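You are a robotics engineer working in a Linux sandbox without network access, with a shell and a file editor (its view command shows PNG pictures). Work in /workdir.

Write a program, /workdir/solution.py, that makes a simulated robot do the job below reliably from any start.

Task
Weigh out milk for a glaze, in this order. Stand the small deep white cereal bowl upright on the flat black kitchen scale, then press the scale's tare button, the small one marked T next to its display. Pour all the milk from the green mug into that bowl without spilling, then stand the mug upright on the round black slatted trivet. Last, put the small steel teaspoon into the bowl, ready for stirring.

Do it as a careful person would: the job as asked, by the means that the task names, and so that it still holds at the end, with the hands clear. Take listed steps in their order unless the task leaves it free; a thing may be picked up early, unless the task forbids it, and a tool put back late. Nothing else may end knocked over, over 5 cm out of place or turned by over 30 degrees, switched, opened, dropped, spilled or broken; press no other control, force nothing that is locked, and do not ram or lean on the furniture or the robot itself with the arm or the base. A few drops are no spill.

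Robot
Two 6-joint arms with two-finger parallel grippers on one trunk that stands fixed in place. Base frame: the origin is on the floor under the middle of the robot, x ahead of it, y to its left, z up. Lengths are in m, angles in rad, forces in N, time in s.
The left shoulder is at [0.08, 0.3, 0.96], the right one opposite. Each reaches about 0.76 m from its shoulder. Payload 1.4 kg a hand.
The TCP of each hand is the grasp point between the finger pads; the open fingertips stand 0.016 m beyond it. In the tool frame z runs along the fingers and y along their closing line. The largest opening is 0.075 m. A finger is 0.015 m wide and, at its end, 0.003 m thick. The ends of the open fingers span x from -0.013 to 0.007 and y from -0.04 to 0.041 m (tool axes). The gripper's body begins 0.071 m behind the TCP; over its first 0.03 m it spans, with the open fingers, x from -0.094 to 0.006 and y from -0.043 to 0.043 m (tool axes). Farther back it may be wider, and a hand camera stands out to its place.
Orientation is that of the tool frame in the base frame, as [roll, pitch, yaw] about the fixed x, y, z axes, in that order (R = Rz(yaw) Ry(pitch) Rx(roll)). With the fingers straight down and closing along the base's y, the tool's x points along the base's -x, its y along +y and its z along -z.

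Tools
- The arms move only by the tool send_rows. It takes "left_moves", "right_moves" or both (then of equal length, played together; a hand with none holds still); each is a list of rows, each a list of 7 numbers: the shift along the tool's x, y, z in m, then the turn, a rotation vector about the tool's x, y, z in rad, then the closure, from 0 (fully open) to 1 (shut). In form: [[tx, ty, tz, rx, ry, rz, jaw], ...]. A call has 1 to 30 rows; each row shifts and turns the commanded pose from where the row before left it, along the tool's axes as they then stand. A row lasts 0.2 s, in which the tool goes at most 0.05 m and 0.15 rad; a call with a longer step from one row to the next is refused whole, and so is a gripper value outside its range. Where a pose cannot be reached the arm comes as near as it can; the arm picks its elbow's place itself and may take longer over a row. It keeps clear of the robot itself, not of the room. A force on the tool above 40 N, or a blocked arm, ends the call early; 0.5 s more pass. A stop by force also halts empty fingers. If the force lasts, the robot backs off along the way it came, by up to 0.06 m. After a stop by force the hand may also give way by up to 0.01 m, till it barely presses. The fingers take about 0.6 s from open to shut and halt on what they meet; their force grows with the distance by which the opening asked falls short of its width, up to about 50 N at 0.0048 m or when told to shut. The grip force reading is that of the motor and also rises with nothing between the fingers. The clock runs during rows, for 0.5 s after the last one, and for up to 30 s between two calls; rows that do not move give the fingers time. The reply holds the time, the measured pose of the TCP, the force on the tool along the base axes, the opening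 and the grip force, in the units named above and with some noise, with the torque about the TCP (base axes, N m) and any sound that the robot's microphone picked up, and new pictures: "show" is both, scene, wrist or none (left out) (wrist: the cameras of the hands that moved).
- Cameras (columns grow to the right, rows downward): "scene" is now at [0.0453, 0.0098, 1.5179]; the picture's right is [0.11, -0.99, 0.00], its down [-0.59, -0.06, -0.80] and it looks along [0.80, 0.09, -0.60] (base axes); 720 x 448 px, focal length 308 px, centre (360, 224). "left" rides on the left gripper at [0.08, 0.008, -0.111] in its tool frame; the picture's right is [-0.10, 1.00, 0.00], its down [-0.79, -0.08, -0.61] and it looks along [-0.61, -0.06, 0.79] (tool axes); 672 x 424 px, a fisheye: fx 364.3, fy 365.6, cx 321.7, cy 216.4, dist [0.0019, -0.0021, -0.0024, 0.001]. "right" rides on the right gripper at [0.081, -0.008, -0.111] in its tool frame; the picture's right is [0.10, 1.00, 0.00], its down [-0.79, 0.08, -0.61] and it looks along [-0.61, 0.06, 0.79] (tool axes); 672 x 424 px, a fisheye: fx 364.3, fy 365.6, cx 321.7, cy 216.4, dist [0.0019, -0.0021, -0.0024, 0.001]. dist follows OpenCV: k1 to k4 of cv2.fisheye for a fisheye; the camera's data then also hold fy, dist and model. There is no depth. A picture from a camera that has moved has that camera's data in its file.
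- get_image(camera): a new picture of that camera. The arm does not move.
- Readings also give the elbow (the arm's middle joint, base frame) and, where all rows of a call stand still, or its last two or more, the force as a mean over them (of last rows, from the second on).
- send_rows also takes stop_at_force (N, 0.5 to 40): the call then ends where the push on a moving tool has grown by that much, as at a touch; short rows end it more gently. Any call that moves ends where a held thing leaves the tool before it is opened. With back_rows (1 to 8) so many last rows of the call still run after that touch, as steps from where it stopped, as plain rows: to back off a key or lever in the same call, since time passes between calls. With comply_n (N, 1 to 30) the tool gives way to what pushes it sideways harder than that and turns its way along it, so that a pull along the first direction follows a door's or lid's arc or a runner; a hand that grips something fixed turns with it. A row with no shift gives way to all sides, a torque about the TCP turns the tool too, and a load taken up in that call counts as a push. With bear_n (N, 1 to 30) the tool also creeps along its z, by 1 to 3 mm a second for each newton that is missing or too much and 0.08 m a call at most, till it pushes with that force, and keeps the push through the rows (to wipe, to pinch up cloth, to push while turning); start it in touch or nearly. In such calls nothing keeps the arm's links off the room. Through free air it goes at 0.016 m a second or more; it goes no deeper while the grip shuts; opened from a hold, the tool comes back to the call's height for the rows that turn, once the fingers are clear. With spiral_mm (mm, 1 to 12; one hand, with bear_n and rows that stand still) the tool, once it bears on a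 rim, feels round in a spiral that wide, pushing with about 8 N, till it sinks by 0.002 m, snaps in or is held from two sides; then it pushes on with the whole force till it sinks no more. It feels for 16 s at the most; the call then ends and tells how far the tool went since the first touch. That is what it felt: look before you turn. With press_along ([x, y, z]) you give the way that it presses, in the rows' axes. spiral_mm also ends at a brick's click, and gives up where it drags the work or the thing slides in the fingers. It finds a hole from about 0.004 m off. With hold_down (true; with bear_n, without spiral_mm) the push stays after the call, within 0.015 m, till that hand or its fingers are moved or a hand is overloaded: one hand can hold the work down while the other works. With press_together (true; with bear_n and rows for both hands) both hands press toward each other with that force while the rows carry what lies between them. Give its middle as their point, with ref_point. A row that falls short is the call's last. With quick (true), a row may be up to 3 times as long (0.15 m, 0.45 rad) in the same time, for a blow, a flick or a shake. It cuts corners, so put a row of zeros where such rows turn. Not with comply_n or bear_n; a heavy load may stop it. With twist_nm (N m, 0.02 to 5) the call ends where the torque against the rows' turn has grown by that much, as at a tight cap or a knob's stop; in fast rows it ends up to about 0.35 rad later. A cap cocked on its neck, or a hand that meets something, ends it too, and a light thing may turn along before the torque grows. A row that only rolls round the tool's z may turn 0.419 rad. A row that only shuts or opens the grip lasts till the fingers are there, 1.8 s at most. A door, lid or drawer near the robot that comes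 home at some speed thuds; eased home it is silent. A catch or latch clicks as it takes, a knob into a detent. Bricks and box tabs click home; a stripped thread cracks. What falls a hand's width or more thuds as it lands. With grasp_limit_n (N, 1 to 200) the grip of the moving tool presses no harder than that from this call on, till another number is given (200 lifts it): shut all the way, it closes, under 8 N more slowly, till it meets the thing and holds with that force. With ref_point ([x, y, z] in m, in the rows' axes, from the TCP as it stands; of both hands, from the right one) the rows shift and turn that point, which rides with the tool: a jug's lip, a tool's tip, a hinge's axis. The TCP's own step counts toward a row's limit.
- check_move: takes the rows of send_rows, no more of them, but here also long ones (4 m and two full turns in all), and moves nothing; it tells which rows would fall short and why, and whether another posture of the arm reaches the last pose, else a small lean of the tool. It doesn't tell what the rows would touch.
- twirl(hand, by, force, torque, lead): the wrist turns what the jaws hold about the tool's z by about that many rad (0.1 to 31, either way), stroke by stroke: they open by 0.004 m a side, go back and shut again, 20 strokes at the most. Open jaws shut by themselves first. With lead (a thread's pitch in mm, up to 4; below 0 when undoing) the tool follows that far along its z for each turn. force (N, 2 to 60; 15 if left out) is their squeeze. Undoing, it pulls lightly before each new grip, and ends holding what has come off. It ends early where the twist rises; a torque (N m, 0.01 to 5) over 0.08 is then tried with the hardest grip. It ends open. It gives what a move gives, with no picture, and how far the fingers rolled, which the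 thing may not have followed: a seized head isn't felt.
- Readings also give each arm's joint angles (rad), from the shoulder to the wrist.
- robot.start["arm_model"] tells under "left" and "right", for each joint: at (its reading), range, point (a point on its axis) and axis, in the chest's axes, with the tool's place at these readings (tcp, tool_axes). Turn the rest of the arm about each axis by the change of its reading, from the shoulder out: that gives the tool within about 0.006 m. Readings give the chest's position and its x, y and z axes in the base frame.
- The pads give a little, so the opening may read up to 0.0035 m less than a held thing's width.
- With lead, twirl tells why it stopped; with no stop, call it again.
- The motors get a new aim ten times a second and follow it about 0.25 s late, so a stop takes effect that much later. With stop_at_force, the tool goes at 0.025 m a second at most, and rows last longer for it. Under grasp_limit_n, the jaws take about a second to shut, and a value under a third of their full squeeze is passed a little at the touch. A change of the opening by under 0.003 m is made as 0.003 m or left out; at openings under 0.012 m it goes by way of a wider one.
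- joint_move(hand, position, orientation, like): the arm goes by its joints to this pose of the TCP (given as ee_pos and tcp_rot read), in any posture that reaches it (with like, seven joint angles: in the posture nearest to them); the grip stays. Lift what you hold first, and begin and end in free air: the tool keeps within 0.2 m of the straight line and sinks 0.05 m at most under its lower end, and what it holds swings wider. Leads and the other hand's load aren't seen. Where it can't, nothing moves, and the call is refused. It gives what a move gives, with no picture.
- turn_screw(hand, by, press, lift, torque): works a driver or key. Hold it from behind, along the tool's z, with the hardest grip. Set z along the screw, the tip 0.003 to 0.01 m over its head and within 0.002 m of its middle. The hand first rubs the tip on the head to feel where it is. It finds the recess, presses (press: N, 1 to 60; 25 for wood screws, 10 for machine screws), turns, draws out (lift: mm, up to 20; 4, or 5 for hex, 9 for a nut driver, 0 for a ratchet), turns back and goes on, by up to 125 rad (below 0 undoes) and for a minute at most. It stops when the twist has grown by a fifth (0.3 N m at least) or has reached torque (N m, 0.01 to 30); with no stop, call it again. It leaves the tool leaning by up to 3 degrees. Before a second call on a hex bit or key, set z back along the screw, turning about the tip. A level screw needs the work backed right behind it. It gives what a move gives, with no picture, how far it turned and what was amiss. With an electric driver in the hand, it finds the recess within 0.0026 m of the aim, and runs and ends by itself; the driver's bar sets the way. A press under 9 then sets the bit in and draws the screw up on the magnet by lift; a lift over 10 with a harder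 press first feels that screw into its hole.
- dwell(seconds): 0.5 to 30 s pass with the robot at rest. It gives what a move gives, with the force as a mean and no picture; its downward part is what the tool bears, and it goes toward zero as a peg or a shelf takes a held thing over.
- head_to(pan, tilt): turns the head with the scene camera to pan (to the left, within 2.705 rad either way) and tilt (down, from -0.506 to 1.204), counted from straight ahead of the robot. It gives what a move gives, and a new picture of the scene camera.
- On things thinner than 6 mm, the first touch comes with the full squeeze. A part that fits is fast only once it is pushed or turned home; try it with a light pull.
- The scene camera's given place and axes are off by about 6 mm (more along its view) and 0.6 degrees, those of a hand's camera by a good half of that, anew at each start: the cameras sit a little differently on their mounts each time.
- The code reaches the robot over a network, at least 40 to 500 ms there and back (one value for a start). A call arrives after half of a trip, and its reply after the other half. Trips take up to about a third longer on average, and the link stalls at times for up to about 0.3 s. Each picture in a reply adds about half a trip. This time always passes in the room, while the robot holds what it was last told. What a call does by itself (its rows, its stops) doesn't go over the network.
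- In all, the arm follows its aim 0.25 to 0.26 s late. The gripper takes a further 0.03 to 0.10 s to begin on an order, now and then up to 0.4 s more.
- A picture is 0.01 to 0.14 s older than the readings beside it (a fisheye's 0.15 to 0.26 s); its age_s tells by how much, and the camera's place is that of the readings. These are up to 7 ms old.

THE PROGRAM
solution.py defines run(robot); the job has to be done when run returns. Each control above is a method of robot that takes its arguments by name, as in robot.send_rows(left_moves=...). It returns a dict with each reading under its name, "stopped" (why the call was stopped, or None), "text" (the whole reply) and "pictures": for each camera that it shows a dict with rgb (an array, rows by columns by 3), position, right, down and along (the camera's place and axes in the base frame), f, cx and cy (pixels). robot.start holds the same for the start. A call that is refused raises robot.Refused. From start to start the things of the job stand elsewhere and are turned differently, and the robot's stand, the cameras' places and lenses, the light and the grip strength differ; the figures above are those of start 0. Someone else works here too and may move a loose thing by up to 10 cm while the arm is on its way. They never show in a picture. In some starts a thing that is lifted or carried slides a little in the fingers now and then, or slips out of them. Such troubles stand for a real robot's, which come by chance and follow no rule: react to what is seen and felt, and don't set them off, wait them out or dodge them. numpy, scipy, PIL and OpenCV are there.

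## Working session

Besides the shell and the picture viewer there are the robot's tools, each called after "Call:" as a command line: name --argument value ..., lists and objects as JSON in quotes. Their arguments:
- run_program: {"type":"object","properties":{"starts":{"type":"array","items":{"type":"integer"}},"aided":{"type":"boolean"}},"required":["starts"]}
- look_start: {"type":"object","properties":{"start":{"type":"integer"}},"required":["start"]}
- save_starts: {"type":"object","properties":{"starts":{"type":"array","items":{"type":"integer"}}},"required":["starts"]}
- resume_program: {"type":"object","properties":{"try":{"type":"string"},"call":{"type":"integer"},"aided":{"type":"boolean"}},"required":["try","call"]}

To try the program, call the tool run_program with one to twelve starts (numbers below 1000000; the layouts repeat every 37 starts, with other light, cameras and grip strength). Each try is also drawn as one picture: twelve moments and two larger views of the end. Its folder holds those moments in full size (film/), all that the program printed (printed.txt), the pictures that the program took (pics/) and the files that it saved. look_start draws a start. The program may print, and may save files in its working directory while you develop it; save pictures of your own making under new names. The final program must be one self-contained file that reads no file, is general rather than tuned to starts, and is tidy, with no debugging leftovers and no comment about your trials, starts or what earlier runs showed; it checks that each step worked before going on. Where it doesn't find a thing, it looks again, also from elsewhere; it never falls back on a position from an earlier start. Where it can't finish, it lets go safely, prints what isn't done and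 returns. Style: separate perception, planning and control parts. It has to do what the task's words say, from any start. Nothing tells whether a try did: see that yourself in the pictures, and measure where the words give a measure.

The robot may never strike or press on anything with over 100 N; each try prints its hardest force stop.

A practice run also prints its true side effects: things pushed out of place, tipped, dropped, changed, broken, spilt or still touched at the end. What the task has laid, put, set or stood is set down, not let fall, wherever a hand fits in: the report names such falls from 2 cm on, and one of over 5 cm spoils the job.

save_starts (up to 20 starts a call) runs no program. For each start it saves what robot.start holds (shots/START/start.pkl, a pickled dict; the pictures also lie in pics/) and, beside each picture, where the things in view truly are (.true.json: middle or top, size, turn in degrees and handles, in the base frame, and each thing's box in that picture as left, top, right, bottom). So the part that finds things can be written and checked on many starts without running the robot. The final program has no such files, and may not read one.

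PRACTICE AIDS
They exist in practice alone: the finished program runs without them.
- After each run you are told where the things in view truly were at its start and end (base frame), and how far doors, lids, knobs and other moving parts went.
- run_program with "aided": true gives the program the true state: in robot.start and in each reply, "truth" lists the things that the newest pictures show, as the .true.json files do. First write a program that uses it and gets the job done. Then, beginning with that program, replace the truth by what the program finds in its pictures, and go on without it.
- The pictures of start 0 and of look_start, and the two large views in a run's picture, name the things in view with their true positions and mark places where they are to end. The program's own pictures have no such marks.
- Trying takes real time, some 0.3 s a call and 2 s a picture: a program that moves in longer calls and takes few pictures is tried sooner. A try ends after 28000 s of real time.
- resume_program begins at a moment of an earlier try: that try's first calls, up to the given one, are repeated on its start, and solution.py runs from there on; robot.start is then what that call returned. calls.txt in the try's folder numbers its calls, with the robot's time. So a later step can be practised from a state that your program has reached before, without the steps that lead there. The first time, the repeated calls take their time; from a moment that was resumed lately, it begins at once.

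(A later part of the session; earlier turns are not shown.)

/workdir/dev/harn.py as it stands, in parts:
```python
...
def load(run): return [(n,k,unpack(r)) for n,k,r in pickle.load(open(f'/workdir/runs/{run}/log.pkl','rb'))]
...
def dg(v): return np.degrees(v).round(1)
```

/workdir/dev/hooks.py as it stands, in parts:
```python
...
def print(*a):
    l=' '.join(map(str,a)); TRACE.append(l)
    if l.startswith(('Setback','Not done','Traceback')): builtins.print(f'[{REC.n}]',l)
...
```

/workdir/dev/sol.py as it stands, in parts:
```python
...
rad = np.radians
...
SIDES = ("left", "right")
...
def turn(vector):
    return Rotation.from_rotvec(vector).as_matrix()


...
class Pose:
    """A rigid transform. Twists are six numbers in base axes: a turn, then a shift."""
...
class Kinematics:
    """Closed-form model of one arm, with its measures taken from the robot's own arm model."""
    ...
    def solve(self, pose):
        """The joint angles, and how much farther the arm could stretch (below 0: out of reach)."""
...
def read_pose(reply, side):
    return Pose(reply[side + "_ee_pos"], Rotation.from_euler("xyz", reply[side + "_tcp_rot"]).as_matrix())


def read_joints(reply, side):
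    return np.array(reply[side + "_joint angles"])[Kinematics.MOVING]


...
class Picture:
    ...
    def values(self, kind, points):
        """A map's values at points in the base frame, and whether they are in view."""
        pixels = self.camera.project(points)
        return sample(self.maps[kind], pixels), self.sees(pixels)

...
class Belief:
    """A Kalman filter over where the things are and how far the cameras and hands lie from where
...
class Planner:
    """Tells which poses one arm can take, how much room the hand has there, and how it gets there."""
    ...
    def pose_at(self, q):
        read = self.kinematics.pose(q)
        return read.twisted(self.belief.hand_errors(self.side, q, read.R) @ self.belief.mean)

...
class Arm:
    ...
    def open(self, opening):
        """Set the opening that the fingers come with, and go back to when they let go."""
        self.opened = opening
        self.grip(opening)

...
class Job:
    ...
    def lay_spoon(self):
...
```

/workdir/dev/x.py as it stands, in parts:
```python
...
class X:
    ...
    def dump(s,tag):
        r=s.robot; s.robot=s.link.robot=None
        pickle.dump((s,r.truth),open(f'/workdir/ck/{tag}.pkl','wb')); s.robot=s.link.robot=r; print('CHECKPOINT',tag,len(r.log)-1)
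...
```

View /workdir/runs/046_start62/film.png

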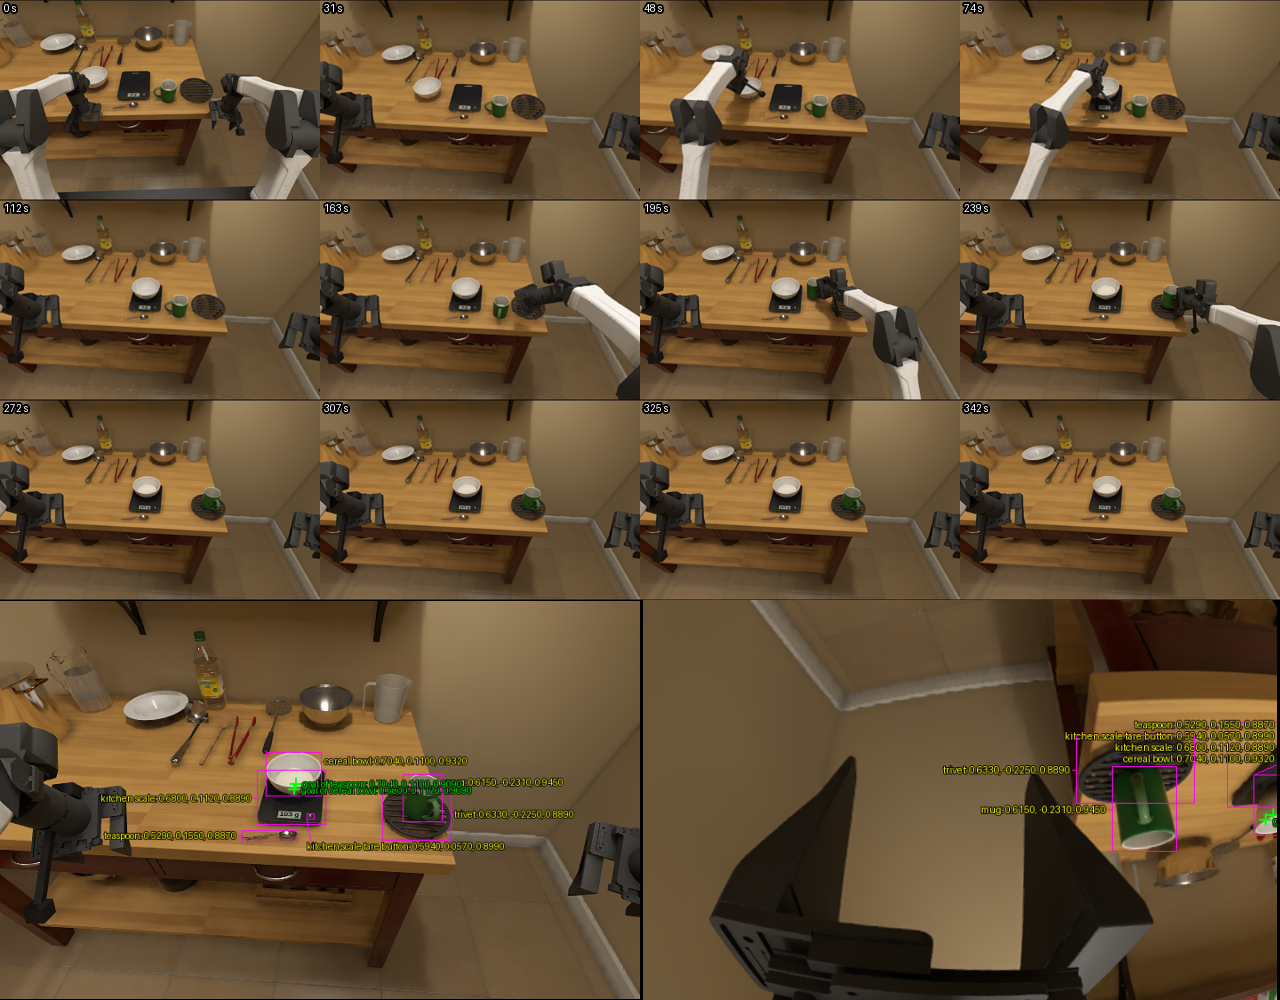

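```bash
cd /workdir/dev; export OMP_NUM_THREADS=1; cat > t_q4.py <<'P'
from harn import *
import glob,os
rows=[]
for d in sorted(glob.glob('/workdir/runs/0[3-9]*')):
    if not os.path.exists(d+'/log.pkl'): continue
    L=pickle.load(open(d+'/log.pkl','rb'))
    if 'arm_model' not in L[0][2] or L[0][2]['t']>0.1: continue
    for side in SIDES:
        K=Kinematics(L[0][2],side); cmd=read_pose(L[0][2],side)
        for i,(n,k,r) in enumerate(L):
            if n=='joint_move' and k['hand']==side: cmd=Pose(k['position'],Rotation.from_euler('xyz',k['orientation']).as_matrix())
            for row in k.get(side+'_moves',[]): cmd=cmd@Pose(row[:3],turn(row[3:6]))
            if n=='send_rows' and side+'_moves' in k and not r.get('stopped'):
                q,s=K.solve(cmd); qr=read_joints(r,side)
                if q[3]>rad(70): rows.append((os.path.basename(d),side,i,dg(q),dg(qr),r[side+'_moment']))
            if r.get('stopped'): cmd=read_pose(r,side)
pickle.dump(rows,open('/tmp/q4.pkl','wb'))
by={}
for r in rows:
    key=(r[0],r[1],int(np.round(r[4][5]/70)))
    if key not in by or r[3][3]-r[4][3]>by[key][3][3]-by[key][4][3] and r[3][3]-r[4][3]>1.6 or (by[key][3][3]-by[key][4][3]<=1.6 and r[3][3]>by[key][3][3]): by[key]=r
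for r in sorted(by.values(),key=lambda r:(r[1],r[4][5])):
    if r[3][3]>79 or r[3][3]-r[4][3]>1.6: print(r[0],r[1][0],r[2],'read',r[4][1:],'lag4 %.1f'%(r[3][3]-r[4][3]),r[5])
P
python t_q4.py
```

```text
045_start50 l 138 read [ 54.1  37.7  86.1 102.7 -85.8] lag4 0.1 [-0.07, -0.03, 0.04]
041_start18 l 35 read [ 61.4  27.3  87.6 104.1 -79.5] lag4 -1.4 [-0.05, -0.03, 0.0]
046_start58 l 166 read [ 58.8  34.2  85.4 101.  -78.8] lag4 0.6 [0.06, 0.05, 0.03]
043_start43 l 135 read [ 56.4  34.3  85.  105.4 -78.5] lag4 -0.5 [-0.06, 0.04, 0.04]
043_start46 l 109 read [ 53.1  38.9  85.7 103.6 -75. ] lag4 0.5 [-0.07, -0.04, 0.02]
045_start55 l 156 read [ 60.3  33.5  79.9 106.  -74.8] lag4 1.8 [0.01, -0.06, -0.02]
041_start36 l 62 read [ 27.2  69.9  86.4  98.2 -74. ] lag4 0.2 [0.02, 0.02, 0.0]
039_start30 l 16 read [ 47.5  50.8  85.5 102.3 -73.1] lag4 0.7 [-0.01, 0.05, 0.04]
042_start15 l 18 read [ 51.3  48.6  86.1 100.4 -69.5] lag4 0.1 [0.06, 0.0, 0.03]
045_start47 l 119 read [ 52.   45.1  83.6  99.  -69.4] lag4 3.4 [-0.12, -0.36, -0.01]
045_start52 l 145 read [ 49.6  47.8  86.7  99.7 -69.2] lag4 -0.3 [-0.05, -0.04, -0.04]
046_start66 l 116 read [ 60.4  31.8  82.3 105.5 -68.3] lag4 1.1 [-0.04, 0.04, 0.0]
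042_start22 l 15 read [ 51.7  41.7  87.1 104.  -66.2] lag4 -0.9 [-0.06, 0.01, 0.01]
042_start10 l 38 read [ 49.2  46.   83.8 100.6 -65.8] lag4 2.3 [-0.04, -0.13, 0.0]
039_start31 l 52 read [ 51.3  43.4  86.5 101.4 -65.6] lag4 0.3 [-0.06, 0.05, 0.01]
033_start30 l 142 read [ 56.7  30.7  86.7 109.  -65.5] lag4 0.7 [0.0, 0.01, -0.09]
039_start14 l 19 read [ 52.3  46.1  85.9 101.8 -65.4] lag4 0.3 [0.02, 0.09, 0.04]
042_start14 l 25 read [ 49.3  46.5  86.5 102.1 -65.1] lag4 0.0 [-0.02, 0.04, -0.02]
039_start22 l 18 read [ 57.9  35.4  86.1 104.3 -64.3] lag4 0.1 [0.05, 0.02, 0.02]
042_start28 l 22 read [ 63.2  30.   82.1 106.7 -64.3] lag4 0.4 [-0.01, 0.02, -0.04]
046_start63 l 153 read [ 52.7  42.7  85.4 100.8 -64.3] lag4 1.3 [-0.03, -0.01, 0.06]
040_start31 l 18 read [ 53.3  43.8  86.2 101.3 -63.5] lag4 0.1 [-0.03, -0.02, -0.02]
046_start59 l 140 read [ 56.1  38.4  85.7 104.5 -63.4] lag4 0.5 [0.05, 0.0, -0.01]
039_start2 l 39 read [ 63.   28.9  82.1 105.2 -63.2] lag4 -0.8 [-0.04, -0.01, -0.04]
041_start10 l 33 read [ 54.4  41.   83.2 100.4 -62.7] lag4 3.8 [-0.22, -0.45, 0.01]
036_start1 l 183 read [ 63.2  29.9  85.2 111.2 -62.6] lag4 0.7 [0.01, 0.0, -0.02]
046_start65 l 121 read [ 61.2  30.8  79.9 107.8 -62.2] lag4 0.6 [-0.03, 0.03, -0.02]
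046_start64 l 138 read [ 50.2  45.6  86.8  98.7 -61.4] lag4 0.0 [-0.03, -0.04, -0.02]
040_start15 l 24 read [ 51.3  44.2  86.1 100.9 -61.2] lag4 0.3 [-0.04, 0.02, 0.02]
039_start15 l 18 read [ 53.   45.8  86.  101.4 -60.8] lag4 0.3 [0.06, 0.03, -0.05]
040_start14 l 24 read [ 51.9  45.1  86.  103.  -60.8] lag4 0.2 [-0.02, 0.01, 0.0]
040_start22 l 23 read [ 57.2  34.3  86.6 106.1 -59.5] lag4 -0.4 [0.0, 0.02, 0.04]
040_start27 l 29 read [ 51.1  43.6  86.3 100.4 -56.6] lag4 -0.1 [-0.06, 0.03, 0.02]
046_start60 l 218 read [ 59.9  32.4  84.8 107.9 -55.3] lag4 0.9 [-0.08, 0.05, -0.02]
041_start28 l 19 read [ 62.   29.9  79.3 111.4 -55.1] lag4 0.4 [0.01, 0.07, -0.04]
033_start2 l 176 read [ 56.9  28.2  86.6 116.4 -54.1] lag4 0.4 [-0.08, 0.01, 0.03]
033_start14 l 162 read [ 57.5  28.   88.  111.7 -54. ] lag4 -0.6 [0.07, 0.02, 0.01]
040_start23 l 19 read [ 61.3  30.1  84.1 110.3 -52.4] lag4 0.1 [-0.02, 0.02, -0.02]
033_start32 l 105 read [-15.1  89.1  79.6  86.7  -5.9] lag4 0.5 [0.05, -0.07, 0.07]
046_start58 l 48 read [25.1 34.4 83.6 88.  -3.1] lag4 -0.4 [0.03, -0.08, 0.0]
040_start15 l 25 read [39.3 32.9 80.  87.3 12.7] lag4 0.3 [0.05, 0.05, 0.01]
045_start53 l 8 read [44.8 31.4 75.1 76.9 29. ] lag4 1.6 [0.1, -0.09, -0.02]
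039_start14 l 10 read [36.1 45.7 68.6 76.7 29.7] lag4 1.6 [0.11, -0.04, 0.01]
042_start14 l 10 read [35.8 46.3 68.1 76.7 29.7] lag4 2.1 [0.03, 0.02, 0.03]
045_start48 l 173 read [50.2 45.4 85.8 79.4 63.9] lag4 0.3 [0.0, -0.04, 0.04]
040_start17 l 16 read [56.6 33.3 83.1 75.3 66.1] lag4 0.4 [0.08, 0.01, -0.11]
045_start54 l 212 read [63.8 27.9 85.2 76.8 66.7] lag4 -0.4 [-0.02, 0.03, 0.01]
046_start57 l 129 read [51.3 44.7 80.9 80.2 71.6] lag4 5.3 [0.14, -0.73, 0.03]
038_start2 l 12 read [62.3 28.5 86.9 70.1 78.6] lag4 0.5 [0.13, -0.15, -0.08]
045_start47 l 31 read [49.8 28.2 79.4 98.7 88.6] lag4 1.5 [-0.08, -0.25, -0.05]
033_start32 l 170 read [60.3 29.6 87.7 69.7 93.6] lag4 -0.3 [0.11, 0.04, -0.01]
036_start32 l 109 read [59.7 31.6 86.9 70.  94.1] lag4 0.5 [0.09, 0.04, -0.04]
043_start41 l 140 read [60.1 33.6 85.2 75.8 95.5] lag4 0.2 [0.01, 0.0, 0.0]
040_start36 l 26 read [53.5 34.5 79.4 77.  96.4] lag4 -0.2 [0.05, -0.09, -0.02]
042_start36 l 26 read [53.6 35.  79.3 77.1 98.3] lag4 0.0 [0.02, -0.08, 0.02]
037_start2 l 34 read [ 57.9  30.   86.7  90.1 103.3] lag4 0.7 [-0.06, -0.06, -0.06]
045_start53 l 165 read [ 47.4  52.5  86.5  77.5 105.5] lag4 0.0 [-0.01, 0.01, -0.01]
046_start62 l 188 read [ 54.2  35.9  72.5  75.  106.5] lag4 13.3 [-0.33, -1.61, -0.04]
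037_start2 l 53 read [ 62.   28.6  85.4  99.7 107. ] lag4 2.0 [0.03, -0.04, -0.05]
046_start61 l 135 read [ 50.9  45.4  86.3  77.6 111.3] lag4 -0.1 [0.05, 0.02, 0.02]
043_start42 l 119 read [ 52.6  42.3  85.2  76.2 112.2] lag4 0.9 [0.01, -0.02, -0.01]
039_start5 l 24 read [ 51.3  46.3  85.9  74.4 113. ] lag4 0.4 [-0.01, -0.05, 0.03]
045_start49 l 210 read [ 53.   38.1  78.7  75.1 116.5] lag4 7.3 [-0.04, -0.9, -0.03]
045_start52 r 83 read [ 38.7  44.8  83.4  33.8 -80.4] lag4 0.2 [-0.04, 0.03, 0.01]
046_start60 r 88 read [ 46.7  40.   81.2  35.2 -77.4] lag4 -0.4 [-0.08, -0.04, -0.05]
036_start1 r 82 read [ 48.7  28.2  85.2  37.4 -74. ] lag4 -0.2 [-0.07, -0.01, -0.01]
039_start15 r 57 read [-15.7  89.6  79.2  86.2  -6.9] lag4 0.3 [-0.05, -0.1, -0.03]
045_start48 r 29 read [-15.6  89.1  79.3  86.5  -6.7] lag4 0.0 [-0.1, -0.06, -0.02]
041_start36 r 47 read [-15.4  89.2  79.4  86.7  -6.4] lag4 0.5 [-0.04, -0.01, -0.05]
043_start45 r 65 read [-14.5  89.1  78.8  86.5  -6.4] lag4 0.6 [-0.01, -0.07, -0.04]
039_start31 r 32 read [-15.9  89.8  78.7  86.8  -6.2] lag4 0.7 [-0.04, -0.04, -0.05]
036_start1 r 74 read [ 49.5  31.4  68.8 148.4  53.2] lag4 1.8 [0.08, -0.02, 0.03]
045_start53 r 96 read [ 49.4  31.   75.2 154.2  68.2] lag4 1.9 [0.07, 0.02, 0.06]
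045_start50 r 78 read [ 55.4  26.9  82.2 151.6  71.2] lag4 -1.2 [0.05, -0.02, 0.06]
045_start52 r 75 read [ 49.5  30.   81.7 148.6  72.1] lag4 -0.6 [0.0, -0.04, 0.05]
046_start62 r 76 read [ 54.5  32.5  81.8 151.9  73.5] lag4 -1.2 [0.09, 0.01, 0.01]
045_start49 r 98 read [ 49.8  38.2  85.9 151.   86.9] lag4 0.4 [0.12, -0.05, -0.01]
```

```bash
cd /workdir/dev; export OMP_NUM_THREADS=1; cat > t_q4b.py <<'P'
from harn import *
import glob,os
rows=pickle.load(open('/tmp/q4.pkl','rb')); out=[]
class R: pass
best={}
for r in rows:
    if r[1]=='left' and r[3][3]>79 and r[0]>='041':
        k=r[0]; sc=(r[3][3]-r[4][3])*10*(r[3][3]-r[4][3]>2)+r[4][3]
        if k not in best or sc>best[k][0]: best[k]=(sc,r)
for _,r in best.values():
    cks=sorted(glob.glob(f'/workdir/runs/{r[0]}/ck_*lay_spoon.pkl'))
    if not cks: continue
    st=pickle.load(open(cks[0],'rb')); link=R(); link.reply=st['reply']; B=Belief(link); B.mean=st['mean']; B.last_joints={}
    P=Planner('left',B); q=rad(r[4]); qt=P.kinematics.solve(P.pose_at(q))[0]
    m=B.mean[B.block['left']]
    out.append((dg(qt)[3],r[0],'read',r[4][1:],'true',dg(qt)[1:],'lag %.1f'%(r[3][3]-r[4][3]),'off',dg(m[1:4]),'flex',m[6:9].round(3),'tool',dg(m[9:12])))
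for o in sorted(out,key=lambda o:o[0]): print(*o[1:])
P
python t_q4b.py
```

```text
046_start62 read [ 54.2  35.9  72.5  75.  106.5] true [ 54.9  35.6  78.5  75.9 111.4] lag 13.3 off [-0.5  0.6  5.6] flex [0.022 0.009 0.042] tool [ 0.3 -0.  -1.4]
046_start65 read [ 61.2  30.8  79.9 107.8 -62.2] true [ 60.   32.2  78.9 107.6 -63.4] lag 0.6 off [-0.5 -0.5 -0.7] flex [ 0.025 -0.002  0.001] tool [ 0.3 -0.3  0.4]
041_start28 read [ 63.   29.   79.6 111.4 -55. ] true [ 61.7  29.8  79.6 110.6 -56.7] lag 0.0 off [-0.7  0.1  0.2] flex [0.001 0.009 0.001] tool [ 0.3 -0.7  0.4]
042_start36 read [53.6 35.  79.3 77.1 98.3] true [54.6 32.1 80.7 79.1 96.4] lag 0.0 off [-0.4  0.3 -0.3] flex [-0.006  0.014  0.004] tool [ 0.  -0.1  0.8]
045_start49 read [ 53.   38.1  78.7  75.1 116.5] true [ 53.3  38.4  82.   76.  115.4] lag 7.3 off [-0.7  0.9  3.5] flex [0.017 0.011 0.022] tool [0.4 0.4 0.5]
043_start43 read [ 56.8  33.4  85.4 105.4 -78.5] true [ 55.6  34.6  82.1 104.9 -73.9] lag -0.9 off [-0.5 -0.3 -2.9] flex [ 0.019 -0.009 -0.016] tool [ 0.2 -0.2 -1.4]
046_start66 read [ 60.4  31.8  82.3 105.5 -68.3] true [ 60.5  31.   82.6 105.6 -66.7] lag 1.1 off [ 0.1  0.  -0.5] flex [ 0.    -0.015 -0.009] tool [ 0.3 -0.2 -0.6]
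042_start15 read [ 43.   49.   86.3 100.4 -69.2] true [ 40.3  52.2  83.2 101.1 -70.9] lag -0.1 off [-0.6 -0.3 -1. ] flex [-0.     0.008  0.004] tool [-0.5 -0.3  0.5]
045_start55 read [ 59.7  28.   84.1 105.5 -79.7] true [ 59.2  28.2  83.5 104.2 -79.3] lag -0.9 off [-0.4 -1.1 -0.1] flex [ 0.03  -0.01   0.013] tool [ 0.1 -0.2 -0.2]
045_start48 read [50.2 45.4 85.8 79.4 63.9] true [49.5 46.1 84.6 77.6 61.8] lag 0.3 off [-0.4 -0.  -1. ] flex [ 0.013  0.015 -0.002] tool [0.4 0.2 0.7]
046_start60 read [ 60.   31.7  85.2 107.9 -55.6] true [ 58.6  33.9  84.6 106.7 -53.2] lag 0.2 off [-0.   0.2  0.1] flex [-0.013  0.008 -0.002] tool [ 0.2 -0.1 -0.7]
045_start54 read [63.8 27.9 85.2 76.8 66.7] true [61.9 31.  84.7 75.8 67.5] lag -0.4 off [-0.7  0.6  1. ] flex [0.005 0.005 0.009] tool [ 0.4  0.  -0.1]
043_start42 read [ 52.6  42.3  85.2  76.2 112.2] true [ 52.7  41.1  84.8  77.3 114.8] lag 0.9 off [-0.8  0.3 -1.3] flex [ 0.007  0.016 -0.002] tool [ 0.2  0.2 -0.7]
041_start18 read [ 61.4  27.3  87.6 104.1 -79.5] true [ 59.3  30.5  85.8 102.9 -79. ] lag -1.4 off [-0.4  0.3 -0.5] flex [-0.006  0.011 -0.003] tool [-0.  -0.1 -0.2]
043_start46 read [ 58.4  35.2  85.9 104.1 -67.4] true [ 56.4  38.2  85.8 102.9 -69.5] lag 0.1 off [0.3 0.7 0.6] flex [-0.024  0.007  0.006] tool [ 0.1 -0.3  0.6]
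046_start64 read [ 50.2  45.6  86.8  98.7 -61.4] true [ 48.5  48.   85.8 100.9 -66.8] lag 0.0 off [-1.1  0.6 -0.3] flex [ 0.019  0.016 -0.002] tool [-0.1  0.1  1.6]
042_start14 read [ 52.3  46.1  86.7 101.7 -64.8] true [ 50.8  47.8  86.  100.8 -66.6] lag -0.5 off [-0.6  0.5 -0.5] flex [-0.008  0.017 -0.   ] tool [ 0.1 -0.4  0.5]
042_start28 read [ 63.2  30.   82.1 106.7 -64.3] true [ 65.   24.7  86.  105.9 -66.3] lag 0.4 off [-0.8 -0.1  0.7] flex [0.006 0.01  0.008] tool [ 0.7 -0.6  0.5]
046_start58 read [ 58.8  34.2  85.4 101.  -78.8] true [ 58.4  33.9  86.  102.8 -76.3] lag 0.6 off [-0.8  0.9 -0.6] flex [-0.003  0.033  0.002] tool [ 0.  -0.2 -0.9]
045_start50 read [ 54.1  37.7  86.1 102.7 -85.8] true [ 54.1  36.7  86.1 102.2 -84.8] lag 0.1 off [-0.5  0.  -1.3] flex [ 0.014  0.004 -0.006] tool [ 0.3 -0.  -0.3]
045_start53 read [ 48.2  48.5  86.7  76.9 111.2] true [ 48.8  46.6  86.1  75.9 111.6] lag -0.5 off [-1.3  0.5 -2.5] flex [ 0.04   0.02  -0.015] tool [-0.2  0.1 -0.1]
043_start41 read [60.1 33.6 85.2 75.8 95.5] true [60.3 32.4 86.2 77.6 96.1] lag 0.2 off [-0.7  0.3 -0.1] flex [ 0.02   0.006 -0.004] tool [ 0.1 -0.2 -0.1]
045_start52 read [ 49.6  47.8  86.7  99.7 -69.2] true [ 49.5  46.4  86.2 101.4 -70.1] lag -0.3 off [-1.5  0.3 -1.7] flex [ 0.041 -0.016 -0.016] tool [ 0.3 -0.2  0.1]
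041_start36 read [ 27.6  70.1  86.5  97.9 -72.3] true [ 26.6  70.9  86.3  99.6 -75.3] lag 0.1 off [-0.5  0.3 -0.2] flex [-0.002  0.01  -0.001] tool [-0.   0.1  0.8]
046_start63 read [ 52.7  42.7  85.4 100.8 -64.3] true [ 53.2  41.1  86.9 102.9 -65.6] lag 1.3 off [-0.5 -0.2  0.4] flex [ 0.021 -0.003  0.007] tool [0.2 0.1 0.2]
046_start57 read [51.3 44.7 80.9 80.2 71.6] true [53.  41.2 87.  79.3 70.7] lag 5.3 off [-1.3  0.3  3.3] flex [0.011 0.064 0.036] tool [-0.9  0.2  0.5]
046_start59 read [ 56.1  38.4  85.7 104.5 -63.4] true [ 55.4  39.3  87.2 102.3 -60.1] lag 0.5 off [-0.3 -0.1  1.4] flex [0.028 0.003 0.014] tool [ 0.  -0.2 -1. ]
045_start47 read [ 52.   45.1  83.6  99.  -69.4] true [ 51.7  45.5  87.4 100.2 -69.6] lag 3.4 off [-0.9  1.2  2.9] flex [ 0.018 -0.011  0.001] tool [ 0.3  0.  -0. ]
046_start61 read [ 50.9  45.4  86.3  77.6 111.3] true [ 52.1  42.8  87.5  75.8 115.1] lag -0.1 off [ 0.  -0.1 -0.3] flex [ 0.015  0.011 -0.003] tool [ 0.1  0.3 -1.1]
041_start10 read [ 54.4  41.   83.2 100.4 -62.7] true [ 55.8  38.3  87.9 101.1 -63.8] lag 3.8 off [ 0.4 -0.3  3.6] flex [-0.007 -0.018  0.015] tool [0.1 0.4 0.1]
042_start10 read [ 49.2  46.   83.8 100.6 -65.8] true [ 50.5  43.6  88.2 101.4 -66.8] lag 2.3 off [ 0.4 -0.3  3.5] flex [-0.007 -0.018  0.014] tool [0.  0.5 0. ]
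042_start22 read [ 51.7  41.7  87.1 104.  -66.2] true [ 50.3  43.4  88.4 102.5 -62.4] lag -0.9 off [-0.7  1.   0.9] flex [-0.011  0.033  0.014] tool [ 0.3  0.2 -1.2]
```

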